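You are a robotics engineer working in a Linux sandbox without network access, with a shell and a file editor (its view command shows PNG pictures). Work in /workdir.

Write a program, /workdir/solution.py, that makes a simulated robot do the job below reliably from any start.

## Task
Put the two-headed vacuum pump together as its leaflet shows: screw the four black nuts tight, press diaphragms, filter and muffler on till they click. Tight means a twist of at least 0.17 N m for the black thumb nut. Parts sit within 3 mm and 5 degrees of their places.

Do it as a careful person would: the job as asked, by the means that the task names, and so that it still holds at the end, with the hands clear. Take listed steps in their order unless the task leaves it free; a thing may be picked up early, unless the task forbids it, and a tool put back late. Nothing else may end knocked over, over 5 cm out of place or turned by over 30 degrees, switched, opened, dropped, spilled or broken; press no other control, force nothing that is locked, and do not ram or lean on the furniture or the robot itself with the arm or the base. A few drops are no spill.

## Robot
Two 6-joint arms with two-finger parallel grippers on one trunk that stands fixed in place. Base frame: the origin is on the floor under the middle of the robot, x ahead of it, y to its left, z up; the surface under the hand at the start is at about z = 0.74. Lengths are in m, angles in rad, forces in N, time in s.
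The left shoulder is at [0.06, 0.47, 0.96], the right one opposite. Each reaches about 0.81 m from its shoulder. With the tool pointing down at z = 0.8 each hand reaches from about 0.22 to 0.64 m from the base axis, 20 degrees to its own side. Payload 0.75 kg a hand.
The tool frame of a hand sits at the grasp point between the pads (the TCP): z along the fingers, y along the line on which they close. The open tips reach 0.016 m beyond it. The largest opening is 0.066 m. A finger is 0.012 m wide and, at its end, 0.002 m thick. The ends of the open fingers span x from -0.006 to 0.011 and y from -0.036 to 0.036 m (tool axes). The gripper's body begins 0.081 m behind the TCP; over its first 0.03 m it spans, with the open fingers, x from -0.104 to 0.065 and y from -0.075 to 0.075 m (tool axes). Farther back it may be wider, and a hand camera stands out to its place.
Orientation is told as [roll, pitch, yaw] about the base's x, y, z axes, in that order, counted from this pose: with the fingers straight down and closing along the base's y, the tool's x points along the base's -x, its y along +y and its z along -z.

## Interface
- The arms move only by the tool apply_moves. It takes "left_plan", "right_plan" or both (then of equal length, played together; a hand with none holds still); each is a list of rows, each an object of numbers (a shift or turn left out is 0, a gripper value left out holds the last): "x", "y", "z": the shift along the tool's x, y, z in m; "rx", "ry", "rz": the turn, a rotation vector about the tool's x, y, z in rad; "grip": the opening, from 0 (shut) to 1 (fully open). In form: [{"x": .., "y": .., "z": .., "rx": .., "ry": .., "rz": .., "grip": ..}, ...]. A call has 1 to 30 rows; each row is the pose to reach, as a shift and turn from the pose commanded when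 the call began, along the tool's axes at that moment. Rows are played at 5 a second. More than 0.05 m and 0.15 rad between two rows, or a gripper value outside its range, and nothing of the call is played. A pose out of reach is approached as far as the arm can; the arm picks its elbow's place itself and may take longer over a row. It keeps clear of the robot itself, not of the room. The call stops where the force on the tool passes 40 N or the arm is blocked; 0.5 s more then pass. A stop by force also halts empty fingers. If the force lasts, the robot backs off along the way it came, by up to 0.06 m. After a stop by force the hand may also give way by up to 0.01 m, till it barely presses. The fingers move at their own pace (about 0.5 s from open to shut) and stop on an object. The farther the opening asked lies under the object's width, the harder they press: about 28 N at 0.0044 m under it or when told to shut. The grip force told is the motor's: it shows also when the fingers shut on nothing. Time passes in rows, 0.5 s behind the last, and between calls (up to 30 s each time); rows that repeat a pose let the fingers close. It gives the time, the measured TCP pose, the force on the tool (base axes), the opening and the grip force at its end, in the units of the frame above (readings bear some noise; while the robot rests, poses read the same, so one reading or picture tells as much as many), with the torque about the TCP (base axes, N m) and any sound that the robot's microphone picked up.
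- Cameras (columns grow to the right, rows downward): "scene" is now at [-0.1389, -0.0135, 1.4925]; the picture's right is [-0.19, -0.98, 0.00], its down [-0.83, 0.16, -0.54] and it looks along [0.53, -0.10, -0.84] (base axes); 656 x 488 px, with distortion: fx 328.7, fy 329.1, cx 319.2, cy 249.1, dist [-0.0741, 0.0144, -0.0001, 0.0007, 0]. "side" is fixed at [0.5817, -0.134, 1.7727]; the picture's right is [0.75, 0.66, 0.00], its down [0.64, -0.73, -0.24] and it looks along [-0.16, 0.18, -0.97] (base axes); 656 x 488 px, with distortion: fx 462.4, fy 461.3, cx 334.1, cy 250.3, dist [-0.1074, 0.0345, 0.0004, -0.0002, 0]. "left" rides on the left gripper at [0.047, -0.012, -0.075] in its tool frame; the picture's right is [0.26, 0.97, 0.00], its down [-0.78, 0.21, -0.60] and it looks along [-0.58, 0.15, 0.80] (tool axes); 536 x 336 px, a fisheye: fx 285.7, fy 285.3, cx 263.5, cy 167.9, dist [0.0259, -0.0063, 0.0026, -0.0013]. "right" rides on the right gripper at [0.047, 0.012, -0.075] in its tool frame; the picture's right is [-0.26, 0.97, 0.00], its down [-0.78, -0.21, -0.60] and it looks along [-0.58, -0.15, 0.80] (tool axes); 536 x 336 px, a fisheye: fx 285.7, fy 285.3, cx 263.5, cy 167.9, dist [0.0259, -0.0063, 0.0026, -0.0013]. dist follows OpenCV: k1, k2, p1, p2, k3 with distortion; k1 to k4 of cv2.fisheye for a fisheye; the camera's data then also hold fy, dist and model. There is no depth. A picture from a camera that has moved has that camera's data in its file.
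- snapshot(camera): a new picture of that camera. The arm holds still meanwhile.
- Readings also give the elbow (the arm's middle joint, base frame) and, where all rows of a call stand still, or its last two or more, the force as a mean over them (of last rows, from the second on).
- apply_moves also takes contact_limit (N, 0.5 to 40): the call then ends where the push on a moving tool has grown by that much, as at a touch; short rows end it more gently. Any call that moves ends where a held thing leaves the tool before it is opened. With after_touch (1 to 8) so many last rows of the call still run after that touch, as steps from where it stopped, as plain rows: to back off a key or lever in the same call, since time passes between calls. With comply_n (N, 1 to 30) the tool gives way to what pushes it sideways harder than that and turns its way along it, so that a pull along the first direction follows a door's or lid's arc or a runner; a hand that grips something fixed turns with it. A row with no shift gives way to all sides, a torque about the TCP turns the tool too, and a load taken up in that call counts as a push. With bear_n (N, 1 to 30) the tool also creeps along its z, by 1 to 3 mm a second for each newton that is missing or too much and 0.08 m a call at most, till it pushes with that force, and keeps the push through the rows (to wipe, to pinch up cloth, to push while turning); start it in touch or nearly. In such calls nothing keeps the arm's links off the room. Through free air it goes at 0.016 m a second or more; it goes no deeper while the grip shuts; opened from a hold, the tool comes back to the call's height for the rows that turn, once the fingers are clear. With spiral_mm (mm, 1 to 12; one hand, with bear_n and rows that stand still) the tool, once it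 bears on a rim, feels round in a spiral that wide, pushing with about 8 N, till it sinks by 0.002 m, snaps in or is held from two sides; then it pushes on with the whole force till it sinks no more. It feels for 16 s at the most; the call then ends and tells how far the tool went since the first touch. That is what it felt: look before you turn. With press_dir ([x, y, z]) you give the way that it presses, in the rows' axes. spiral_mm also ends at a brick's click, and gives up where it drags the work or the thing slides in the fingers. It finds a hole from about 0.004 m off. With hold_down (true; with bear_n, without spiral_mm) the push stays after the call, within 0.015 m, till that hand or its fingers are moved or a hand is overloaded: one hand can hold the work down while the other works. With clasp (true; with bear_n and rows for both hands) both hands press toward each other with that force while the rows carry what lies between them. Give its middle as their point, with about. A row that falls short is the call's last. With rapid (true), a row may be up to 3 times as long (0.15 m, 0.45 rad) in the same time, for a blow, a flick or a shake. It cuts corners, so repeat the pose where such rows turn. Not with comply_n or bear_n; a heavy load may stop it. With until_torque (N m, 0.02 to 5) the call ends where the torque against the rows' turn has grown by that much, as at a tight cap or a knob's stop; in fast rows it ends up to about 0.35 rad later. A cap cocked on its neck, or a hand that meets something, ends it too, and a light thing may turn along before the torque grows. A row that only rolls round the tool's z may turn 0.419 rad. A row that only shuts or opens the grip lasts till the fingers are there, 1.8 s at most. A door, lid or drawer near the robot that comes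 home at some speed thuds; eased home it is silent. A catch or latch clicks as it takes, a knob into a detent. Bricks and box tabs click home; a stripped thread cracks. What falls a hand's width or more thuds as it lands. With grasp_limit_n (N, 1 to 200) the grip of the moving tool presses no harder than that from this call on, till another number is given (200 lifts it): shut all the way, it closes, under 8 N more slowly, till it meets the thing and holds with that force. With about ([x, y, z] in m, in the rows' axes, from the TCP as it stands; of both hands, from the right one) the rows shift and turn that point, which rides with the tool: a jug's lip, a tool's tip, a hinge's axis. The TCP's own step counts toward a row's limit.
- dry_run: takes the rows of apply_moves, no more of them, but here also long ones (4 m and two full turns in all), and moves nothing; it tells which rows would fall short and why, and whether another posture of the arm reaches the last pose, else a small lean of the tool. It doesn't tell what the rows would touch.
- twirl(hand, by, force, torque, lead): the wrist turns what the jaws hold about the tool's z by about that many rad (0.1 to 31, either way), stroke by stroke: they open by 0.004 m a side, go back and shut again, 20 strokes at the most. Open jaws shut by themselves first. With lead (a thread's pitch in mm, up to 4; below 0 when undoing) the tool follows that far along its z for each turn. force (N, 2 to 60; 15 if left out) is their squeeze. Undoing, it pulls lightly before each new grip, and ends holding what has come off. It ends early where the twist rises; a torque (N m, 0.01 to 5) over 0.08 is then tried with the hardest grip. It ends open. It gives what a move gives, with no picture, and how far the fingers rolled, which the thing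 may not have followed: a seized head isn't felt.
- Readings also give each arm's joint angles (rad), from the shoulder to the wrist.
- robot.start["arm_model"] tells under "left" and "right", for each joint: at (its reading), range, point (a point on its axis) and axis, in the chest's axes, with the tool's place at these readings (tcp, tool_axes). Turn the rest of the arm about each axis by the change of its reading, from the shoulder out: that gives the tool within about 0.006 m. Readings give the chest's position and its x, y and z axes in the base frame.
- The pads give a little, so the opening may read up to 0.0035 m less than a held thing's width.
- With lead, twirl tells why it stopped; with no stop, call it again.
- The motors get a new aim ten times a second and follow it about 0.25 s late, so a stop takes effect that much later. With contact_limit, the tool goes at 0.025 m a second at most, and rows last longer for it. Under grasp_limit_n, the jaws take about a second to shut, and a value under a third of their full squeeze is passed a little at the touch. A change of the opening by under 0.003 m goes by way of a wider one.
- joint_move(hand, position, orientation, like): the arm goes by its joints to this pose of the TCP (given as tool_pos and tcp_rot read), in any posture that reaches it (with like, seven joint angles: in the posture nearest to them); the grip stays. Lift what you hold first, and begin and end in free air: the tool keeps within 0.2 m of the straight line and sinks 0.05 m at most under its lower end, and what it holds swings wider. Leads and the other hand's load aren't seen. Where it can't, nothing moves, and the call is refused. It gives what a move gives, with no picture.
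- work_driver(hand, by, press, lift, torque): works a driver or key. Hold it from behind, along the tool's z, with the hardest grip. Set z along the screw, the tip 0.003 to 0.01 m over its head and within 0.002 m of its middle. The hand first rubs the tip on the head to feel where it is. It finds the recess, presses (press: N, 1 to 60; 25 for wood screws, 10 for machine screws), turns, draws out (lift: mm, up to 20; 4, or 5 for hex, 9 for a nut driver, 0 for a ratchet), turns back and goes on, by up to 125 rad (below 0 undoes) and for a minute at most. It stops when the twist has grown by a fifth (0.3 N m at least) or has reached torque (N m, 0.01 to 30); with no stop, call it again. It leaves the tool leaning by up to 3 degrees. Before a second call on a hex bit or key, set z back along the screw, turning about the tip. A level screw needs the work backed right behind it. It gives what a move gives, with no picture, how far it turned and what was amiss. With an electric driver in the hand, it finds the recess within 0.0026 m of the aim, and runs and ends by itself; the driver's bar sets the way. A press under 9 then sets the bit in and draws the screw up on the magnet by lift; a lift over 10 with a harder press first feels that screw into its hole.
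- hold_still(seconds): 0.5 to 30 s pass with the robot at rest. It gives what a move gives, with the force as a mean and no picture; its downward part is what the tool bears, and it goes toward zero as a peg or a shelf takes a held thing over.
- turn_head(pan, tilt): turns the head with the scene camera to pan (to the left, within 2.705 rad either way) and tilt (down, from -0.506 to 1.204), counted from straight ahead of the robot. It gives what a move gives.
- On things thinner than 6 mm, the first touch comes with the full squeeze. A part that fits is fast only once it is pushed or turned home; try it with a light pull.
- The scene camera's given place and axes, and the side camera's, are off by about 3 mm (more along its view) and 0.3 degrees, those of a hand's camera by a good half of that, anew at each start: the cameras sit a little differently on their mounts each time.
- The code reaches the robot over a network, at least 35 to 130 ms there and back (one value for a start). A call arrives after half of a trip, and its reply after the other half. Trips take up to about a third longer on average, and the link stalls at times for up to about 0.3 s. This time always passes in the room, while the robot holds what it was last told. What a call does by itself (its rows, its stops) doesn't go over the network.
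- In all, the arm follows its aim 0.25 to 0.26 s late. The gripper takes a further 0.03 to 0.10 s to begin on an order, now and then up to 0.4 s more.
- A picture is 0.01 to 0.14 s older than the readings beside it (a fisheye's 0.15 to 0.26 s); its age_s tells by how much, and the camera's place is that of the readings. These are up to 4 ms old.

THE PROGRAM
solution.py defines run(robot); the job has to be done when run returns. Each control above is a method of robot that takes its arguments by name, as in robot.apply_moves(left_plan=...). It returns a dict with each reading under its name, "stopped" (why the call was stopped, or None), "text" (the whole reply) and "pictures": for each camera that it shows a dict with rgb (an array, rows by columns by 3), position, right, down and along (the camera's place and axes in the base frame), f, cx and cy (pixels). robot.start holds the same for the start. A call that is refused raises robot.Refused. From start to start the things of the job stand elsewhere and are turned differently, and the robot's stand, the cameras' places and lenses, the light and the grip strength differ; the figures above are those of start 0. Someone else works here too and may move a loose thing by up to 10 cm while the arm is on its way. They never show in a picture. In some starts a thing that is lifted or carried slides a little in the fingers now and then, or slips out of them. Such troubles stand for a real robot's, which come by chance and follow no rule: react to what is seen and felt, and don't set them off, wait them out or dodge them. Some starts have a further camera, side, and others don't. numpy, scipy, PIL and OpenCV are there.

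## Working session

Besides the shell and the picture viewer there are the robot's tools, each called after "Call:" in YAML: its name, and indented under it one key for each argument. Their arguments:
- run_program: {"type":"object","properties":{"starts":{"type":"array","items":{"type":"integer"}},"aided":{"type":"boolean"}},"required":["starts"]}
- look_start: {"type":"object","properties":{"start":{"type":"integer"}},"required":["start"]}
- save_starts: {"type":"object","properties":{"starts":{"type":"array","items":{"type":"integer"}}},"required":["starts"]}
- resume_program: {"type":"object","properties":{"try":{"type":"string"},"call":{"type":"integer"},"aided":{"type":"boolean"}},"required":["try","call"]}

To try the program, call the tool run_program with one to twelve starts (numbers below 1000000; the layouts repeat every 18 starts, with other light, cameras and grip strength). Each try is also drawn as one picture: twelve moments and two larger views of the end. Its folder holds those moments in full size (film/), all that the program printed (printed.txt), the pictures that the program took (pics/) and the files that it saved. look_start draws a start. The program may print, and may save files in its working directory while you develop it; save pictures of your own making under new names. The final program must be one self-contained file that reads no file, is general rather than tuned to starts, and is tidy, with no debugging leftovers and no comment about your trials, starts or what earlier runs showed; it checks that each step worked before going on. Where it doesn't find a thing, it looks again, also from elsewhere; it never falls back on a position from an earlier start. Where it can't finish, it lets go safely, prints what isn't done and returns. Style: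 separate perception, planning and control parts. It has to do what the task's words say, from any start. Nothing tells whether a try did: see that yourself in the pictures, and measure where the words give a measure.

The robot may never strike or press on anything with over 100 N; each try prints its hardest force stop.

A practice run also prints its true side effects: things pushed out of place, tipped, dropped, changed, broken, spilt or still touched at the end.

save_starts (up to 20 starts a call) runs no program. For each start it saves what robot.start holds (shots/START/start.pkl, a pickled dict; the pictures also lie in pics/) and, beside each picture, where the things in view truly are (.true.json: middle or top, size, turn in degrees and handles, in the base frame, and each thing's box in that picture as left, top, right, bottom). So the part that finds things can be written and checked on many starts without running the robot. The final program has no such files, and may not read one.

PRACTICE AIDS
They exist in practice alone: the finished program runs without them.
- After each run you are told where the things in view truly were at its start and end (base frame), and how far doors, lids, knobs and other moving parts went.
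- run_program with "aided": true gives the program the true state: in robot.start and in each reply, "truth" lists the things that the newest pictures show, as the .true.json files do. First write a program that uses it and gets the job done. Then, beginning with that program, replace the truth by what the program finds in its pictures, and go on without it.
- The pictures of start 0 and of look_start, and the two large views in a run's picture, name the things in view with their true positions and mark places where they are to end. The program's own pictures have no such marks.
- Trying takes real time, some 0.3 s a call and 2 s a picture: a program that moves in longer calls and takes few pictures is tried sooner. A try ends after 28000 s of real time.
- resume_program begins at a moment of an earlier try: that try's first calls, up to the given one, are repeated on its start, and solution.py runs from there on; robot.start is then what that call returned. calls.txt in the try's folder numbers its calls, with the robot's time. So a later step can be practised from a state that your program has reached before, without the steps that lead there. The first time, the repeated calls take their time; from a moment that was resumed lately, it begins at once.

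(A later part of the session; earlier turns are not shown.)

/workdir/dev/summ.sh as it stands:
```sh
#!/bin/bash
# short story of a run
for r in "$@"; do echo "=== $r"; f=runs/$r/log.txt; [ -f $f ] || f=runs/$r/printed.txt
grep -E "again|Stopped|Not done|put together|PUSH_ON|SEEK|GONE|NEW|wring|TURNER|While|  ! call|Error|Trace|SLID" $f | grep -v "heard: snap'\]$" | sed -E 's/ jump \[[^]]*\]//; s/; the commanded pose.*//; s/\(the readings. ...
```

Call:
run_program:
  starts: [38,39,40,41,43,44,47,50]
  aided: true

```text
start 38: the program ran to its end; ended at 749 s after 534 calls; force stops 1, the hardest at 40 N; side effects: none; picture: runs/026_start38/film.png
truly, at the start (base frame, m): valve plate middle [0.562, 0.126, 0.745], turned -87.0 degrees; blue pump head middle [0.536, -0.295, 0.752], turned -52.0 degrees; valve plate middle [0.559, -0.192, 0.745], turned -96.0 degrees; red pump head middle [0.555, 0.225, 0.752], turned -102.0 degrees; link pipe middle [0.419, -0.005, 0.753], turned -73.0 degrees; pump diaphragm middle [0.659, 0.138, 0.747], turned -66.0 degrees; black thumb nut middle [0.416, 0.098, 0.747], turned -106.0 degrees; black thumb nut middle [0.327, 0.085, 0.747], turned -85.0 degrees; pump diaphragm middle [0.658, -0.21, 0.747], turned -109.0 degrees; black thumb nut middle [0.35, -0.019, 0.747], turned -127.0 degrees; black thumb nut middle [0.416, -0.23, 0.747], turned -123.0 degrees; inlet filter middle [0.621, -0.306, 0.76], turned -91.0 degrees; exhaust muffler middle [0.699, 0.257, 0.755], turned -116.0 degrees; pump drive middle [0.54, -0.025, 0.79], turned -90.0 degrees
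truly, at the end (base frame, m): valve plate middle [0.54, 0.044, 0.811], turned -90.0 degrees; blue pump head middle [0.539, 0.045, 0.828], turned -90.0 degrees; valve plate middle [0.539, -0.095, 0.811], turned -90.0 degrees; red pump head middle [0.539, -0.095, 0.828], turned -90.0 degrees; link pipe middle [0.539, -0.026, 0.841], turned -90.0 degrees; pump diaphragm middle [0.54, 0.045, 0.808], turned -105.0 degrees; black thumb nut middle [0.58, 0.045, 0.841], turned -138.0 degrees; black thumb nut middle [0.5, 0.045, 0.841], turned -115.0 degrees; pump diaphragm middle [0.54, -0.095, 0.808], turned -119.0 degrees; black thumb nut middle [0.5, -0.095, 0.841], turned -142.0 degrees; black thumb nut middle [0.58, -0.095, 0.841], turned -179.0 degrees; inlet filter middle [0.539, 0.061, 0.851], turned -21.0 degrees; exhaust muffler middle [0.539, -0.111, 0.847], turned 163.0 degrees; ejector silencer middle [0.43, -0.575, 0.754], turned -90.0 degrees; cup stem middle [0.56, -0.445, 0.769], turned 90.0 degrees; cup stem middle [0.56, -0.485, 0.769], turned 90.0 degrees
The pump is put together.
END calls 534 t 748.9 cpu 82.939974824

start 39: the program ran to its end; ended at 784 s after 541 calls; force stops 0; side effects: none; picture: runs/026_start39/film.png
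truly, at the start (base frame, m): valve plate middle [0.566, 0.133, 0.745], turned -85.0 degrees; blue pump head middle [0.511, -0.325, 0.752], turned -103.0 degrees; valve plate middle [0.548, -0.225, 0.745], turned -104.0 degrees; red pump head middle [0.455, 0.22, 0.752], turned -86.0 degrees; link pipe middle [0.389, -0.008, 0.753], turned -78.0 degrees; pump diaphragm middle [0.661, 0.103, 0.747], turned -100.0 degrees; black thumb nut middle [0.478, 0.141, 0.747], turned -71.0 degrees; black thumb nut middle [0.376, 0.107, 0.747], turned -123.0 degrees; pump diaphragm middle [0.662, -0.206, 0.747], turned -78.0 degrees; black thumb nut middle [0.444, -0.098, 0.747], turned -70.0 degrees; black thumb nut middle [0.36, -0.14, 0.747], turned -120.0 degrees; inlet filter middle [0.63, -0.326, 0.76], turned -111.0 degrees; exhaust muffler middle [0.632, 0.251, 0.755], turned -84.0 degrees; pump drive middle [0.54, -0.025, 0.79], turned -90.0 degrees
truly, at the end (base frame, m): valve plate middle [0.54, 0.046, 0.811], turned 90.0 degrees; blue pump head middle [0.539, 0.045, 0.828], turned -90.0 degrees; valve plate middle [0.54, -0.094, 0.811], turned -90.0 degrees; red pump head middle [0.539, -0.095, 0.828], turned -91.0 degrees; link pipe middle [0.539, -0.025, 0.841], turned -90.0 degrees; pump diaphragm middle [0.54, 0.045, 0.808], turned -135.0 degrees; black thumb nut middle [0.58, 0.045, 0.841], turned -27.0 degrees; black thumb nut middle [0.5, 0.045, 0.841], turned -140.0 degrees; pump diaphragm middle [0.54, -0.095, 0.808], turned -35.0 degrees; black thumb nut middle [0.58, -0.095, 0.841], turned -55.0 degrees; black thumb nut middle [0.5, -0.095, 0.841], turned -126.0 degrees; inlet filter middle [0.539, 0.061, 0.851], turned -40.0 degrees; exhaust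 muffler middle [0.539, -0.111, 0.847], turned -128.0 degrees; ejector silencer middle [0.43, -0.575, 0.754], turned -90.0 degrees; cup stem middle [0.56, -0.445, 0.769], turned 90.0 degrees; cup stem middle [0.56, -0.485, 0.769], turned 90.0 degrees
The pump is put together.
END calls 541 t 783.5 cpu 74.378427554

start 40: the program ran to its end; ended at 742 s after 532 calls; force stops 0; side effects: none; picture: runs/026_start40/film.png
truly, at the start (base frame, m): valve plate middle [0.57, 0.174, 0.745], turned -106.0 degrees; blue pump head middle [0.543, -0.278, 0.752], turned -73.0 degrees; valve plate middle [0.56, -0.182, 0.745], turned -88.0 degrees; red pump head middle [0.438, 0.229, 0.752], turned -86.0 degrees; link pipe middle [0.418, -0.015, 0.753], turned -69.0 degrees; pump diaphragm middle [0.669, 0.166, 0.747], turned -85.0 degrees; black thumb nut middle [0.347, 0.034, 0.747], turned -73.0 degrees; black thumb nut middle [0.467, 0.116, 0.747], turned -69.0 degrees; pump diaphragm middle [0.659, -0.143, 0.747], turned -96.0 degrees; black thumb nut middle [0.436, -0.118, 0.747], turned -87.0 degrees; black thumb nut middle [0.377, -0.131, 0.747], turned -116.0 degrees; inlet filter middle [0.639, -0.254, 0.76], turned -68.0 degrees; exhaust muffler middle [0.681, 0.259, 0.755], turned -81.0 degrees; pump drive middle [0.54, -0.025, 0.79], turned -90.0 degrees
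truly, at the end (base frame, m): valve plate middle [0.54, 0.046, 0.811], turned -90.0 degrees; blue pump head middle [0.54, 0.045, 0.828], turned -90.0 degrees; valve plate middle [0.539, -0.095, 0.811], turned -91.0 degrees; red pump head middle [0.539, -0.096, 0.828], turned -90.0 degrees; link pipe middle [0.539, -0.025, 0.841], turned -91.0 degrees; pump diaphragm middle [0.54, 0.045, 0.808], turned -77.0 degrees; black thumb nut middle [0.5, 0.045, 0.841], turned -63.0 degrees; black thumb nut middle [0.58, 0.045, 0.841], turned -24.0 degrees; pump diaphragm middle [0.539, -0.095, 0.808], turned -68.0 degrees; black thumb nut middle [0.579, -0.096, 0.841], turned -124.0 degrees; black thumb nut middle [0.499, -0.095, 0.841], turned -124.0 degrees; inlet filter middle [0.54, 0.061, 0.851], turned -72.0 degrees; exhaust muffler middle [0.538, -0.112, 0.847], turned -162.0 degrees; ejector silencer middle [0.43, -0.575, 0.754], turned -90.0 degrees; cup stem middle [0.56, -0.445, 0.769], turned 90.0 degrees; cup stem middle [0.56, -0.485, 0.769], turned 90.0 degrees
The pump is put together.
END calls 532 t 742.2 cpu 97.512554148

start 41: the program ran to its end; ended at 809 s after 562 calls; force stops 0; side effects: none; picture: runs/026_start41/film.png
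truly, at the start (base frame, m): valve plate middle [0.536, 0.14, 0.745], turned -85.0 degrees; blue pump head middle [0.433, -0.279, 0.752], turned -80.0 degrees; valve plate middle [0.527, -0.176, 0.745], turned -92.0 degrees; red pump head middle [0.535, 0.225, 0.752], turned -102.0 degrees; link pipe middle [0.421, -0.041, 0.753], turned -99.0 degrees; pump diaphragm middle [0.628, 0.142, 0.747], turned -87.0 degrees; black thumb nut middle [0.372, 0.085, 0.747], turned -59.0 degrees; black thumb nut middle [0.43, 0.108, 0.747], turned -87.0 degrees; pump diaphragm middle [0.578, -0.283, 0.747], turned -107.0 degrees; black thumb nut middle [0.347, -0.022, 0.747], turned -113.0 degrees; black thumb nut middle [0.372, -0.153, 0.747], turned -111.0 degrees; inlet filter middle [0.549, -0.344, 0.76], turned -87.0 degrees; exhaust muffler middle [0.668, 0.212, 0.755], turned -89.0 degrees; pump drive middle [0.54, -0.025, 0.79], turned -90.0 degrees
truly, at the end (base frame, m): valve plate middle [0.539, 0.045, 0.811], turned -90.0 degrees; blue pump head middle [0.541, 0.045, 0.828], turned -91.0 degrees; valve plate middle [0.539, -0.096, 0.811], turned -90.0 degrees; red pump head middle [0.539, -0.096, 0.828], turned -91.0 degrees; link pipe middle [0.54, -0.025, 0.841], turned -91.0 degrees; pump diaphragm middle [0.54, 0.045, 0.808], turned -111.0 degrees; black thumb nut middle [0.5, 0.045, 0.841], turned -77.0 degrees; black thumb nut middle [0.58, 0.045, 0.841], turned -30.0 degrees; pump diaphragm middle [0.54, -0.095, 0.808], turned -91.0 degrees; black thumb nut middle [0.5, -0.095, 0.841], turned -130.0 degrees; black thumb nut middle [0.58, -0.095, 0.841], turned -162.0 degrees; inlet filter middle [0.541, 0.061, 0.851], turned -93.0 degrees; exhaust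 muffler middle [0.539, -0.112, 0.847], turned -96.0 degrees; cup stem middle [0.56, -0.445, 0.769], turned 90.0 degrees; ejector silencer middle [0.43, -0.575, 0.754], turned -90.0 degrees; cup stem middle [0.56, -0.485, 0.769], turned 90.0 degrees
The pump is put together.
END calls 562 t 809.2 cpu 141.763598642

start 43: the program ran to its end; ended at 677 s after 469 calls; force stops 0; side effects: none; picture: runs/026_start43/film.png
truly, at the start (base frame, m): valve plate middle [0.537, 0.142, 0.745], turned -103.0 degrees; blue pump head middle [0.55, -0.31, 0.752], turned -84.0 degrees; valve plate middle [0.559, -0.2, 0.745], turned -107.0 degrees; red pump head middle [0.559, 0.242, 0.752], turned -97.0 degrees; link pipe middle [0.403, -0.024, 0.753], turned -114.0 degrees; pump diaphragm middle [0.665, 0.137, 0.747], turned -82.0 degrees; black thumb nut middle [0.393, 0.113, 0.747], turned -75.0 degrees; black thumb nut middle [0.446, 0.192, 0.747], turned -85.0 degrees; pump diaphragm middle [0.669, -0.218, 0.747], turned -84.0 degrees; black thumb nut middle [0.375, -0.139, 0.747], turned -102.0 degrees; black thumb nut middle [0.409, -0.217, 0.747], turned -86.0 degrees; inlet filter middle [0.757, -0.263, 0.76], turned -91.0 degrees; exhaust muffler middle [0.69, 0.221, 0.755], turned -78.0 degrees; pump drive middle [0.54, -0.025, 0.79], turned -90.0 degrees
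truly, at the end (base frame, m): valve plate middle [0.541, 0.045, 0.811], turned -90.0 degrees; blue pump head middle [0.54, 0.045, 0.828], turned -90.0 degrees; valve plate middle [0.54, -0.094, 0.811], turned -90.0 degrees; red pump head middle [0.54, -0.095, 0.828], turned -90.0 degrees; link pipe middle [0.54, -0.025, 0.841], turned -90.0 degrees; pump diaphragm middle [0.54, 0.045, 0.808], turned -132.0 degrees; black thumb nut middle [0.5, 0.045, 0.841], turned -79.0 degrees; black thumb nut middle [0.58, 0.045, 0.841], turned -31.0 degrees; pump diaphragm middle [0.54, -0.095, 0.808], turned -100.0 degrees; black thumb nut middle [0.5, -0.095, 0.841], turned -109.0 degrees; black thumb nut middle [0.58, -0.095, 0.841], turned -137.0 degrees; inlet filter middle [0.539, 0.061, 0.851], turned -52.0 degrees; exhaust muffler middle [0.54, -0.111, 0.847], turned -98.0 degrees; ejector silencer middle [0.43, -0.575, 0.754], turned -90.0 degrees; cup stem middle [0.56, -0.445, 0.769], turned 90.0 degrees; cup stem middle [0.56, -0.485, 0.769], turned 90.0 degrees
The pump is put together.
END calls 469 t 677.1 cpu 96.227011871

start 44: the program ran to its end; ended at 685 s after 497 calls; force stops 0; side effects: none; picture: runs/026_start44/film.png
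truly, at the start (base frame, m): valve plate middle [0.538, 0.134, 0.745], turned -82.0 degrees; blue pump head middle [0.535, -0.285, 0.752], turned -61.0 degrees; valve plate middle [0.556, -0.192, 0.745], turned -89.0 degrees; red pump head middle [0.563, 0.238, 0.752], turned -88.0 degrees; link pipe middle [0.391, -0.061, 0.753], turned -92.0 degrees; pump diaphragm middle [0.633, 0.1, 0.747], turned -93.0 degrees; black thumb nut middle [0.365, 0.061, 0.747], turned -73.0 degrees; black thumb nut middle [0.433, 0.162, 0.747], turned -113.0 degrees; pump diaphragm middle [0.663, -0.191, 0.747], turned -92.0 degrees; black thumb nut middle [0.349, -0.068, 0.747], turned -105.0 degrees; black thumb nut middle [0.412, -0.219, 0.747], turned -58.0 degrees; inlet filter middle [0.639, -0.272, 0.76], turned -106.0 degrees; exhaust muffler middle [0.675, 0.237, 0.755], turned -110.0 degrees; pump drive middle [0.54, -0.025, 0.79], turned -90.0 degrees
truly, at the end (base frame, m): valve plate middle [0.54, 0.045, 0.811], turned -90.0 degrees; blue pump head middle [0.54, 0.045, 0.828], turned -90.0 degrees; valve plate middle [0.54, -0.094, 0.811], turned -90.0 degrees; red pump head middle [0.54, -0.095, 0.828], turned -91.0 degrees; link pipe middle [0.54, -0.025, 0.841], turned -90.0 degrees; pump diaphragm middle [0.54, 0.045, 0.808], turned -132.0 degrees; black thumb nut middle [0.5, 0.045, 0.841], turned -52.0 degrees; black thumb nut middle [0.58, 0.045, 0.841], turned -58.0 degrees; pump diaphragm middle [0.54, -0.095, 0.808], turned -47.0 degrees; black thumb nut middle [0.5, -0.095, 0.841], turned -116.0 degrees; black thumb nut middle [0.58, -0.095, 0.841], turned -109.0 degrees; inlet filter middle [0.54, 0.061, 0.851], turned -112.0 degrees; exhaust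 muffler middle [0.54, -0.111, 0.847], turned -154.0 degrees; ejector silencer middle [0.43, -0.575, 0.754], turned -90.0 degrees; cup stem middle [0.56, -0.445, 0.769], turned 90.0 degrees; cup stem middle [0.56, -0.485, 0.769], turned 90.0 degrees
The pump is put together.
END calls 497 t 685.2 cpu 65.379842802

start 47: the program ran to its end; ended at 771 s after 549 calls; force stops 0; side effects: none; picture: runs/026_start47/film.png
truly, at the start (base frame, m): valve plate middle [0.529, 0.131, 0.745], turned -95.0 degrees; blue pump head middle [0.573, -0.281, 0.752], turned -103.0 degrees; valve plate middle [0.568, -0.178, 0.745], turned -89.0 degrees; red pump head middle [0.564, 0.237, 0.752], turned -103.0 degrees; link pipe middle [0.413, -0.01, 0.753], turned -104.0 degrees; pump diaphragm middle [0.665, 0.103, 0.747], turned -83.0 degrees; black thumb nut middle [0.429, 0.092, 0.747], turned -88.0 degrees; black thumb nut middle [0.41, 0.182, 0.747], turned -81.0 degrees; pump diaphragm middle [0.668, -0.164, 0.747], turned -104.0 degrees; black thumb nut middle [0.359, -0.107, 0.747], turned -88.0 degrees; black thumb nut middle [0.442, -0.154, 0.747], turned -91.0 degrees; inlet filter middle [0.694, -0.308, 0.76], turned -98.0 degrees; exhaust muffler middle [0.718, 0.231, 0.755], turned -83.0 degrees; pump drive middle [0.54, -0.025, 0.79], turned -90.0 degrees
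truly, at the end (base frame, m): valve plate middle [0.54, 0.045, 0.811], turned 90.0 degrees; blue pump head middle [0.54, 0.045, 0.828], turned -90.0 degrees; valve plate middle [0.539, -0.095, 0.811], turned -90.0 degrees; red pump head middle [0.539, -0.095, 0.828], turned -90.0 degrees; link pipe middle [0.54, -0.025, 0.841], turned -90.0 degrees; pump diaphragm middle [0.54, 0.045, 0.808], turned -121.0 degrees; black thumb nut middle [0.5, 0.045, 0.841], turned -91.0 degrees; black thumb nut middle [0.58, 0.045, 0.841], turned -25.0 degrees; pump diaphragm middle [0.54, -0.095, 0.808], turned -57.0 degrees; black thumb nut middle [0.5, -0.095, 0.841], turned -91.0 degrees; black thumb nut middle [0.58, -0.095, 0.841], turned -131.0 degrees; inlet filter middle [0.54, 0.061, 0.851], turned -98.0 degrees; exhaust muffler middle [0.539, -0.111, 0.847], turned -174.0 degrees; cup stem middle [0.56, -0.445, 0.769], turned 90.0 degrees; ejector silencer middle [0.43, -0.575, 0.754], turned -90.0 degrees; cup stem middle [0.56, -0.485, 0.769], turned 90.0 degrees
The pump is put together.
END calls 549 t 770.9 cpu 75.898597193

start 50: the program ran to its end; ended at 101 s after 58 calls; force stops 0; side effects: none; picture: runs/026_start50/film.png
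truly, at the start (base frame, m): valve plate middle [0.545, 0.137, 0.745], turned -82.0 degrees; blue pump head middle [0.464, -0.285, 0.752], turned -68.0 degrees; valve plate middle [0.526, -0.19, 0.745], turned -82.0 degrees; red pump head middle [0.465, 0.247, 0.752], turned -95.0 degrees; link pipe middle [0.443, -0.035, 0.753], turned -92.0 degrees; pump diaphragm middle [0.655, 0.1, 0.747], turned -62.0 degrees; black thumb nut middle [0.371, 0.022, 0.747], turned -116.0 degrees; black thumb nut middle [0.447, 0.135, 0.747], turned -100.0 degrees; pump diaphragm middle [0.636, -0.13, 0.747], turned -97.0 degrees; black thumb nut middle [0.369, -0.091, 0.747], turned -107.0 degrees; black thumb nut middle [0.422, -0.188, 0.747], turned -54.0 degrees; inlet filter middle [0.698, -0.297, 0.76], turned -86.0 degrees; exhaust muffler middle [0.677, 0.185, 0.755], turned -93.0 degrees; pump drive middle [0.54, -0.025, 0.79], turned -90.0 degrees
truly, at the end (base frame, m): valve plate middle [0.545, 0.137, 0.745], turned -82.0 degrees; blue pump head middle [0.464, -0.285, 0.752], turned -68.0 degrees; valve plate middle [0.526, -0.19, 0.745], turned -82.0 degrees; red pump head middle [0.465, 0.247, 0.752], turned -95.0 degrees; link pipe middle [0.443, -0.035, 0.753], turned -92.0 degrees; pump diaphragm middle [0.659, 0.028, 0.747], turned -66.0 degrees; black thumb nut middle [0.371, 0.022, 0.747], turned -116.0 degrees; black thumb nut middle [0.447, 0.135, 0.747], turned -100.0 degrees; pump diaphragm middle [0.54, 0.045, 0.808], turned -96.0 degrees; black thumb nut middle [0.369, -0.091, 0.747], turned -107.0 degrees; black thumb nut middle [0.422, -0.188, 0.747], turned -54.0 degrees; inlet filter middle [0.698, -0.297, 0.76], turned -86.0 degrees; exhaust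 muffler middle [0.677, 0.185, 0.755], turned -93.0 degrees; ejector silencer middle [0.43, -0.575, 0.754], turned -90.0 degrees; cup stem middle [0.56, -0.445, 0.769], turned 90.0 degrees; cup stem middle [0.56, -0.485, 0.769], turned 90.0 degrees
Stopped: no pump diaphragm is to be had for the right diaphragm.
Not done: right diaphragm, right valve plate, left valve plate, red head, blue head, far left nut, near left nut, far right nut, near right nut, link pipe, inlet filter, exhaust muffler.
END calls 58 t 101.4 cpu 27.93294939
```

```bash
cd /workdir; W=150 dev/summ.sh 026_start{38,39,40,41,43,44,47,50}; grep -E "CHECK|overlook" runs/026_start50/log.txt | cut -c1-420
```

```text
=== 026_start38
   ! call 117 t=157.7 stopped in row 1 (left hand): the force on the tool passed its limit at 40 N 
left valve plate: the fingers did not close on the valve plate; trying again.
left valve plate: the valve plate is no longer where it was; trying again.
  SEEK 0.44 -> 0.44 [0. 0. 0. 0. 0. 0.]
PUSH_ON link pipe [ 0.   -0.05  0.  ]
PUSH_ON -> True
PUSH_ON link pipe [0.   0.05 0.  ]
PUSH_ON -> True
The pump is put together.
=== 026_start39
The pump is put together.
=== 026_start40
 look v0016 t27.5 l B0.75  | GONE pump diaphragm [671.49 167.06]
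left diaphragm: the pump diaphragm is no longer where it was; trying again.
right valve plate: the valve plate slipped out of the fingers; trying again.
   ! call 171 t=234.0 stopped in row 23 (left hand): the held thing left the tool
The pump is put together.
=== 026_start41
 look v0009 t16.6 l B0.88  | NEW black thumb nut [343.91 -27.4 ]
 look v0011 t19.9 l B0.84  | NEW inlet filter [ 547.35 -350.04]
 look v0016 t28.3 l B0.75  | NEW pump diaphragm [634.26 114.47] | GONE pump diaphragm [624.87 137.04]
left diaphragm: the pump diaphragm is no longer where it was; trying again.
 look v0019 t31.0 l B0.87  | NEW pump diaphragm [653.35  63.57] | GONE pump diaphragm [634.26 114.47]
The pump is put together.
=== 026_start43
 look v0037 t56.7 l B0.80 diap124:0.6 | grip  at [  0.2  70.8  61.3  -0.6  -0.6 -45. ] TRUE [ 0. 70. 61.] yaw -42 tilt 0 h15 | GONE inlet filter [ 763
 look v0075 t108.5 r B0.83  | NEW inlet filter [ 760.35 -266.25]
  SEEK 0.34 -> 0.27 [0. 0. 0. 0. 0. 0.]
inlet filter: the pump drive is no longer where it was; trying again.
The pump is put together.
=== 026_start44
The pump is put together.
=== 026_start47
 look v0221 t295.1 r B0.54 driv207:0.5 head291:0.9 pipe103:0.4 | grip [ 3.6 -0.3 17.3] at [-221.5   70.9   16.6   -0.     0.2   -0.1] TRUE [-222.   71
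PUSH_ON link pipe [ 0.   -0.05  0.  ]
PUSH_ON -> True
PUSH_ON link pipe [0.   0.05 0.  ]
PUSH_ON -> True
The pump is put together.
=== 026_start50
 look v0011 t20.6 l B0.79  | NEW pump diaphragm [ 637.06 -123.48]
 look v0016 t29.7 l B0.80  | NEW pump diaphragm [660.52  45.75] | GONE pump diaphragm [657.61 106.8 ]
left diaphragm: the pump diaphragm is no longer where it was; trying again.
 look v0019 t32.5 l B0.75  | NEW pump diaphragm [661.36  34.75] | GONE pump diaphragm [660.52  45.75]
Stopped: no pump diaphragm is to be had for the right diaphragm.
Not done: right diaphragm, right valve plate, left valve plate, red head, blue head, far left nut, near left nut, far right nut, near right nut, link 
 overlook v0007 [(' drive', 543.0, -19.0), (' plate', 527.0, -184.0), (' plate', 547.0, 144.0), ('p head', 464.0, -279.0), ('p head', 466.0, 255.0), ('k pipe', 444.0, -29.0), ('phragm', 656.0, 107.0), ('filter', 700.0, -290.0), ('uffler', 678.0, 193.0), ('mb nut', 448.0, 142.0), ('mb nut', 423.0, -181.0), ('mb nut', 370.0, -85.0), ('mb nut', 372.0, 28.0)] missing ['pump diaphragm']
== CHECKPOINT 7 t9.1 cpu5 wall16 left diaphragm: pump diaphragm from [656. 107.] L cost 10 tilt 36 hold 0 to [543.  51. 802.]
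== CHECKPOINT 19 t32.5 cpu21 wall54 left diaphragm: pump diaphragm from [ 637. -123.] R cost 13 tilt 44 hold 0 to [542.  51. 802.]
== CHECKPOINT 53 t90.0 cpu24 wall112 secure left diaphragm
```

```bash
cd /workdir; wc -l src/*; ls runs | tail -20
```

```text
  147 src/a_geometry.py
  135 src/b_shapes.py
  128 src/c_parts.py
  500 src/d_perception.py
  428 src/e_planning.py
  217 src/f_control.py
  201 src/g_handling.py
  249 src/h_job.py
 2005 total
021_start1
021_start6
022_start0
022_start13
023_start13
023_start6
024_start27
024_start28
024_start34
024_start35
025_start12
025_start6
026_start38
026_start39
026_start40
026_start41
026_start43
026_start44
026_start47
026_start50
```

```bash
cd /workdir; cat src/a_geometry.py src/b_shapes.py src/c_parts.py
```

```text
"""Assembles the two-headed vacuum pump in the order of its leaflet.

The parts are found by fitting their shapes to the pictures. Every fine move is
measured in the hand's own camera, since the arm's readings are too coarse for it.
"""
import cv2
import numpy as np
from scipy.spatial.transform import Rotation


class Trouble(Exception):
    """A step did not work."""


# ======================================================================
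# Geometry
# ======================================================================

MM = 0.001
UP, LEVEL = np.array([0.0, 0.0, 1.0]), np.array([1.0, 1.0, 0.0])
TOOL_DOWN = np.diag([-1.0, 1.0, -1.0])


def turn(vector):
    """The rotation matrix of a rotation vector."""
    return cv2.Rodrigues(np.array(vector, float))[0]


def turn_vector(matrix):
    return Rotation.from_matrix(matrix).as_rotvec()


def about_z(angle):
    return turn([0.0, 0.0, angle])


def unit(v):
    v = np.asarray(v, float)
    return v / np.maximum(np.linalg.norm(v, axis=-1, keepdims=True), 1e-12)


def wrap(angle, period=2 * np.pi):
    return (angle + period / 2) % period - period / 2


def shortest_turn(a, b):
    """The least rotation that takes direction a to direction b."""
    axis = np.cross(a, b)
    return turn(unit(axis) * np.arctan2(np.linalg.norm(axis), a @ b))


class Pose:
    """A rigid frame: rotation R and position p."""

    def __init__(self, p=(0, 0, 0), R=None):
        self.p = np.array(p, float)
        self.R = np.eye(3) if R is None else np.array(R, float)

    def __matmul__(self, other):
        return Pose(self.p + self.R @ other.p, self.R @ other.R)

    def __call__(self, points):
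        return np.asarray(points, float) @ self.R.T + self.p

    @property
    def inv(self):
        return Pose(-self.R.T @ self.p, self.R.T)

    @property
    def yaw(self):
        return np.arctan2(self.R[1, 0] - self.R[0, 1], self.R[0, 0] + self.R[1, 1])

    @property
    def lean(self):
        return np.arccos(np.clip(self.R[2, 2], -1, 1))

    def shifted(self, shift):
        return Pose(self.p + shift, self.R)

    def moved(self, step):
        """Shifted by step[:3] and turned about its origin by step[3:], in the parent's axes."""
        return Pose(self.p + step[:3], turn(step[3:]) @ self.R)

    def step_to(self, other):
        return np.r_[other.p - self.p, turn_vector(other.R @ self.R.T)]

    def swung(self, centre, vector):
        R = turn(vector)
        return Pose(centre + R @ (self.p - centre), R @ self.R)


def level(p, yaw=0.0):
    return Pose(p, about_z(yaw))


def leaning(p, heading, tilt):
    """A tool at p that points down, and by tilt towards heading."""
    return Pose(p, about_z(heading) @ turn([0, -tilt, 0]) @ TOOL_DOWN)


def span(a, b):
    """How far two poses are apart, with the turn counted as a length."""
    step = a.step_to(b)
    return np.linalg.norm(step[:3]) + 0.15 * np.linalg.norm(step[3:])


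def orthonormal(matrix):
    u, _, v = np.linalg.svd(matrix)
    return u @ v


class Lens:
    """Maps points in a camera's axes to pixels and back."""

    def __init__(self, picture):
        self.focal = np.array([picture["f"], picture.get("fy", picture["f"])])
        self.centre = np.array([picture["cx"], picture["cy"]])
        self.dist = np.array(picture.get("dist", np.zeros(5)), float)
        self.fisheye = picture.get("model") == "fisheye"
        self.matrix = np.array([[self.focal[0], 0, self.centre[0]], [0, self.focal[1], self.centre[1]], [0, 0, 1]])

    def project(self, points):
        xy, z, k = points[..., :2], points[..., 2:], self.dist
        if self.fisheye:
            r = np.maximum(np.linalg.norm(xy, axis=-1, keepdims=True), 1e-9)
            a = np.minimum(np.arctan2(r, z), 1.5)
            s = a * a
            flat = xy / r * a * (1 + s * (k[0] + s * (k[1] + s * (k[2] + s * k[3]))))
        else:
            flat = np.clip(xy / np.maximum(z, 1e-6), -2, 2)
            x, y = flat[..., :1], flat[..., 1:]
            s = x * x + y * y
            skew = np.concatenate([2 * k[2] * x * y + k[3] * (s + 2 * x * x),
                                   2 * k[3] * x * y + k[2] * (s + 2 * y * y)], -1)
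            flat = flat * (1 + s * (k[0] + s * (k[1] + s * k[4]))) + skew
        return flat * self.focal + self.centre

    def rays(self, pixels):
        pixels = np.asarray(pixels, float)
        undo = cv2.fisheye.undistortPoints if self.fisheye else cv2.undistortPoints
        flat = undo(np.ascontiguousarray(pixels).reshape(-1, 1, 2), self.matrix, self.dist).reshape(pixels.shape)
        return unit(np.concatenate([flat, np.ones_like(flat[..., :1])], -1))


def camera_pose(picture):
    return Pose(picture["position"], orthonormal(np.column_stack([picture[k] for k in ("right", "down", "along")])))


# ======================================================================
# Shapes: the parts as boxes and cylinders
# ======================================================================

PAINT = {name: np.array(rgb, float) for name, rgb in dict(
    mat=(112, 162, 134), white=(240, 235, 225), red=(195, 55, 50), blue=(62, 98, 195), black=(58, 56, 56),
    metal=(175, 172, 170), brass=(165, 130, 50), sky=(70, 165, 235), orange=(220, 90, 60), hole=(28, 28, 28),
    grey=(100, 100, 102), steel=(150, 148, 146)).items()}
METAL_SIDE = np.array([80.0, 108.0, 98.0])
SIDE_SHADE = 0.6
THIN = 0.2


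class Solid:
    """A box, or a cylinder along one axis. Sizes are given in mm. Marks are very thin solids."""

    def __init__(self, low, high, paint, axis=None, edges=True):
        low, high = np.array(low, float) * MM, np.array(high, float) * MM
        self.centre, self.half = (low + high) / 2, (high - low) / 2
        self.paint, self.axis, self.edges = paint, axis, edges
        self.order = [0, 1, 2] if axis is None else [(axis + 1) % 3, (axis + 2) % 3, axis]

    def outline(self, eye, spacing):
        """Points on the edges that may show from eye, and their tangents."""
        h = self.half[self.order]
        flat = h < THIN * MM

        def along(length):
            n = int(np.clip(length / spacing, 3, 60))
            return (np.arange(n) + 0.5) / n

        points, tangents = [], []
        if self.axis is None:
            for a in np.flatnonzero(~flat):
                b, c = (a + 1) % 3, (a + 2) % 3
                for sb in ((0,) if flat[b] else (-1, 1)):
                    for sc in ((0,) if flat[c] else (-1, 1)):
                        s = along(2 * h[a])
                        line = np.zeros((len(s), 3))
                        line[:, a], line[:, b], line[:, c] = (2 * s - 1) * h[a], sb * h[b], sc * h[c]
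                        points.append(line)
                        tangents.append(np.tile(np.eye(3)[a], (len(s), 1)))
        else:
            a = 2 * np.pi * along(max(2 * np.pi * h[0], 10 * spacing))
            for end in ((0,) if flat[2] else (-1, 1)):
                points.append(np.column_stack([h[0] * np.cos(a), h[0] * np.sin(a), 0 * a + end * h[2]]))
                tangents.append(np.column_stack([-np.sin(a), np.cos(a), 0 * a]))
            e = (eye - self.centre)[self.order]
            if not flat[2] and np.hypot(e[0], e[1]) > h[0] * 1.01:
                s = along(2 * h[2])
                for side in (-1, 1):
                    a = np.arctan2(e[1], e[0]) + side * np.arccos(h[0] / np.hypot(e[0], e[1]))
                    points.append(np.column_stack([0 * s + h[0] * np.cos(a), 0 * s + h[0] * np.sin(a),
                                                   (2 * s - 1) * h[2]]))
                    tangents.append(np.tile(UP, (len(s), 1)))
        back = np.argsort(self.order)
        return np.vstack(points)[:, back] + self.centre, np.vstack(tangents)[:, back]

    def pierce(self, eye, rays):
        """Where the rays enter and leave, and the axis of the face they enter (3 for a curved one)."""
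        o, h = (eye - self.centre)[self.order], self.half[self.order]
        d = rays[:, self.order]
        d = np.where(np.abs(d) < 1e-9, 1e-9, d)
        mid, span = -o / d, h / np.abs(d)
        enter, leave = mid - span, mid + span
        if self.axis is None:
            return enter.max(1), leave.min(1), enter.argmax(1)
        a = d[:, 0] ** 2 + d[:, 1] ** 2
        b = (d[:, 0] * o[0] + d[:, 1] * o[1]) / a
        square = b * b - (o[0] ** 2 + o[1] ** 2 - h[0] ** 2) / a
        root = np.sqrt(np.maximum(square, 0))
        out = np.where(square > 0, np.minimum(root - b, leave[:, 2]), -np.inf)
        return np.maximum(-b - root, enter[:, 2]), out, np.where(enter[:, 2] > -b - root, self.axis, 3)

    def distance(self, points):
        """The signed distance of points from the surface."""
        h = self.half[self.order]
        d = (points - self.centre)[..., self.order]
        if self.axis is None:
            d = np.abs(d) - h
        else:
            d = np.stack([np.hypot(d[..., 0], d[..., 1]) - h[0], np.abs(d[..., 2]) - h[2]], -1)
        return np.linalg.norm(np.maximum(d, 0), axis=-1) + np.minimum(d.max(-1), 0)

    def colours(self):
        """The colour expected on the faces across x, y and z, and on a curved one."""
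        top = PAINT[self.paint]
        side = METAL_SIDE if self.paint == "metal" else top * SIDE_SHADE
        return np.array([side, side, top, top * 0.85 if self.axis != 2 or self.paint == "steel" else side])


def box(x, y, z, paint, edges=True):
    return Solid((x[0], y[0], z[0]), (x[1], y[1], z[1]), paint, None, edges)


def post(x, y, radius, z, paint, edges=True):
    return Solid((x - radius, y - radius, z[0]), (x + radius, y + radius, z[1]), paint, 2, edges)


def disc(x, y, radius, z, paint):
    return post(x, y, radius, (z, z + THIN / 2), paint)


def roller(y, z, radius, paint):
    return Solid((-radius, y[0], z - radius), (radius, y[1], z + radius), paint, 1)


class Shape:
    """A rigid set of solids. Its origin is the middle of its underside."""

    def __init__(self, solids):
        self.solids = list(solids)
        self.low = np.min([s.centre - s.half for s in self.solids], 0)
        self.high = np.max([s.centre + s.half for s in self.solids], 0)
        self.middle = (self.low + self.high) / 2
        self.radius = np.linalg.norm(self.high - self.low) / 2
        self.colours = np.array([s.colours() for s in self.solids])

    def outline(self, eye, spacing):
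        pieces = [s.outline(eye, spacing) for s in self.solids if s.edges]
        return np.vstack([p for p, _ in pieces]), np.vstack([t for _, t in pieces])

    def cast(self, eye, rays, chord=0.0):
        """For each unit ray: the distance to the first hit (inf for none), the solid and the face."""
        depth, which, face = np.full(len(rays), np.inf), np.full(len(rays), -1), np.zeros(len(rays), int)
        for i, solid in enumerate(self.solids):
            enter, leave, side = solid.pierce(eye, rays)
            hit = (leave - enter > chord) & (enter > 0) & (enter < depth)
            depth[hit], which[hit], face[hit] = enter[hit], i, side[hit]
        return depth, which, face

    def distance(self, points):
        return np.min([s.distance(points) for s in self.solids if s.half.min() > THIN * MM], 0)


# ======================================================================
# The parts of the pump and where they belong (mm; x ahead, y to the left)
# ======================================================================

TABLE = 0.74
BLOCK_Y, STUD_X, NIPPLE_Y = 70.2, 40.0, 16.1
PIPE_ENDS = (NIPPLE_Y - BLOCK_Y, BLOCK_Y - NIPPLE_Y)
BLOCK_TOP, PLATE_TOP, HEAD_TOP, STUD_TOP = 66.0, 76.0, 88.0, 100.0
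THREAD, PITCH, TIGHT = 6 * MM, 1 * MM, 0.17


def drive_shape():
    solids = [box((-53.9, 53.9), (-105.2, 105.2), (0, 5.9), "black"), roller((-42.2, 42.2), 36.3, 27.8, "black")]
    for y, label in ((BLOCK_Y, "blue"), (-BLOCK_Y, "red")):
        solids += [box((-49.9, 49.9), (y - 28, y + 28), (5.9, 64.9), "metal"), disc(0, y, 22.9, 64.9, "steel"),
                   box((-50.0, -49.9), (y - 23.2, y + 23.2), (14.4, 50.9), label), disc(0, y, 3.9, 67.7, "steel")]
        solids += [post(x, y, 2.9, (64.9, 98.4), "steel") for x in (-STUD_X, STUD_X)]
    return Shape(solids)


def plate_shape():
    return Shape([box((-50.1, 50.1), (-28.1, 28.1), (0, 9.6), "white"), disc(0, 0, 9.5, 9.6, "hole")]
                 + [disc(x, 0, 3.45, 9.6, "hole") for x in (-STUD_X, STUD_X)]
                 + [box((-11.8, 11.8), y, (9.6, 9.7), "orange") for y in ((14.2, 21.8), (-21.8, -14.2))])


def head_shape(paint, y):
    """y is the place of the brass nipple; the steel one stands opposite."""
    return Shape([box((-50, 50), (-28, 28), (0, 11.4), paint), post(0, y, 7.7, (11.4, 14.2), "brass"),
                  post(0, y, 4.8, (14.2, 23.4), "brass"), disc(0, y, 2.8, 25.0, "hole"),
                  post(0, -y, 3.0, (11.4, 19.0), "steel", False), disc(0, -y, 1.75, 19.9, "hole")]
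                 + [disc(x, 0, 3.7, 11.4, "hole") for x in (-STUD_X, STUD_X)])


def pipe_shape():
    return Shape([roller(PIPE_ENDS, 17.1, 5.7, "sky")] + [post(0, y, 8.45, (0, 22.4), "grey") for y in PIPE_ENDS]
                 + [disc(0, y, 6.0, 25.6, "grey") for y in PIPE_ENDS])


def diaphragm_shape():
    return Shape([post(0, 0, 21.9, (0, 3.5), "black"), post(0, 0, 7.85, (3.5, 13.2), "black"),
                  disc(0, 0, 7.85, 13.2, "grey")])


def nut_shape():
    return Shape([post(0, 0, 8.0, (0, 5.3), "black", False), post(0, 0, 11.9, (5.3, 14.4), "black"),
                  disc(0, 0, 3.15, 14.4, "hole")])


def filter_shape():
    return Shape([post(0, 0, 11.8, (0, 11.4), "blue"), post(0, 0, 11.4, (11.4, 35.8), "brass"),
                  post(0, 0, 11.9, (35.8, 38.5), "blue")])


class Hold:
    """A way to grip a part. Lengths are given in mm.

    width: between the pads. play: how much wider the fingers open. tips: how high over the part's underside their
    ends stay. at: the grip's middle, in the part's x and y. along: the hand's heading to the part; None for any,
    in steps of so many degrees.
    """

    def __init__(self, width, tips, along=None, at=(0, 0), play=12.0, step=12):
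        self.width, self.tips, self.at, self.opening = width * MM, tips * MM, np.r_[at, 0] * MM, (width + play) * MM
        self.headings = np.radians(np.arange(0, 360, step)) if along is None else np.array([along, along + np.pi])


class Kind:
    """A sort of part.

    tone, mark: the colour by which it is picked out, and the height of that colour's middle in mm.
    period: the turn after which it looks the same (0 for a round one).
    holds: the first is the one to fit it with; the others serve to fetch it from a tight place.
    tops: the spots (x, y, z in mm) on which the closed fingertips can push it down. weight is in N.
    """

    def __init__(self, name, shape, count, tone, mark, period, holds=(), tops=(), weight=0.2):
        self.name, self.shape, self.count, self.tone, self.mark = name, shape, count, tone, mark * MM
        self.period, self.holds, self.weight = period, holds, weight
        self.touches = [Hold(0.0, z, at=(x, y), play=0.0) for x, y, z in tops]


ACROSS = Hold(56, 2.0, 0.0, play=10)
BY_RIM = [Hold(21, 3.0, 0.0, (0, y), 10) for y in (17.5, -17.5)]
BY_BLOCK = [Hold(56, 53.0, 0.0, (-36, y), 10) for y in (BLOCK_Y, -BLOCK_Y)]
DRIVE = Kind("pump drive", drive_shape(), 1, "red", 32.6, 2 * np.pi, BY_BLOCK, weight=0.0)
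DIAPHRAGM = Kind("pump diaphragm", diaphragm_shape(), 2, "dark", 2, 0, [Hold(15.7, 5.0, play=8, step=5)],
                 [(0, 0, 13.5)])
PLATE = Kind("valve plate", plate_shape(), 2, "light", 9, np.pi, [ACROSS] + BY_RIM, [(25, 0, 10), (-25, 0, 10)], 0.8)
BLUE_HEAD = Kind("blue pump head", head_shape("blue", NIPPLE_Y), 1, "blue", 7, 2 * np.pi,
                 [ACROSS, Hold(9.6, 15.5, at=(0, NIPPLE_Y))], [(25, 0, 12), (-25, 0, 12)], 1.3)
RED_HEAD = Kind("red pump head", head_shape("red", -NIPPLE_Y), 1, "red", 7, 2 * np.pi,
                [ACROSS, Hold(9.6, 15.5, at=(0, -NIPPLE_Y))], [(25, 0, 12), (-25, 0, 12)], 1.3)
NUT = Kind("black thumb nut", nut_shape(), 4, "dark", 9, 0, [Hold(23.5, 3.5, play=10)])
PIPE = Kind("link pipe", pipe_shape(), 1, "sky", 17, np.pi,
            [Hold(11.4, 10.0, np.pi / 2)] + [Hold(16.9, 10.0, at=(0, y)) for y in PIPE_ENDS],
            [(0, y, 26) for y in PIPE_ENDS])
FILTER = Kind("inlet filter", filter_shape(), 1, "blue", 38, 0, [Hold(23.0, 20.0)], [(0, 0, 39)])
MUFFLER = Kind("exhaust muffler", Shape([post(0, 0, 10.1, (0, 29.7), "red")]), 1, "red", 15, 0, [Hold(20.3, 13.0)],
               [(0, 0, 30)])
PARTS = (PLATE, BLUE_HEAD, RED_HEAD, PIPE, DIAPHRAGM, FILTER, MUFFLER, NUT)


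class Seat:
    """A part's place on the drive. Lengths are given in mm.

    mouth: the height at which it first meets what guides it. way: whether it is laid, clicked or screwed on.
    """

    def __init__(self, name, kind, at, mouth, way="laid"):
        self.name, self.kind, self.way = name, kind, way
        self.pose, self.mouth = Pose(np.array(at) * MM), (mouth - at[2]) * MM


SEATS = (Seat("left diaphragm", DIAPHRAGM, (0, BLOCK_Y, 61.5), 68, "clicked"),
         Seat("right diaphragm", DIAPHRAGM, (0, -BLOCK_Y, 61.5), 68, "clicked"),
         Seat("right valve plate", PLATE, (0, -BLOCK_Y, BLOCK_TOP), STUD_TOP),
         Seat("left valve plate", PLATE, (0, BLOCK_Y, BLOCK_TOP), STUD_TOP),
         Seat("red head", RED_HEAD, (0, -BLOCK_Y, PLATE_TOP), STUD_TOP),
         Seat("blue head", BLUE_HEAD, (0, BLOCK_Y, PLATE_TOP), STUD_TOP),
         Seat("far left nut", NUT, (STUD_X, BLOCK_Y, HEAD_TOP), STUD_TOP, "screwed"),
         Seat("near left nut", NUT, (-STUD_X, BLOCK_Y, HEAD_TOP), STUD_TOP, "screwed"),
         Seat("far right nut", NUT, (STUD_X, -BLOCK_Y, HEAD_TOP), STUD_TOP, "screwed"),
         Seat("near right nut", NUT, (-STUD_X, -BLOCK_Y, HEAD_TOP), STUD_TOP, "screwed"),
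         Seat("link pipe", PIPE, (0, 0, HEAD_TOP), 96),
         Seat("inlet filter", FILTER, (0, BLOCK_Y + NIPPLE_Y, 90.2), 101, "clicked"),
         Seat("exhaust muffler", MUFFLER, (0, -BLOCK_Y - NIPPLE_Y, 90.2), 101, "clicked"))
```

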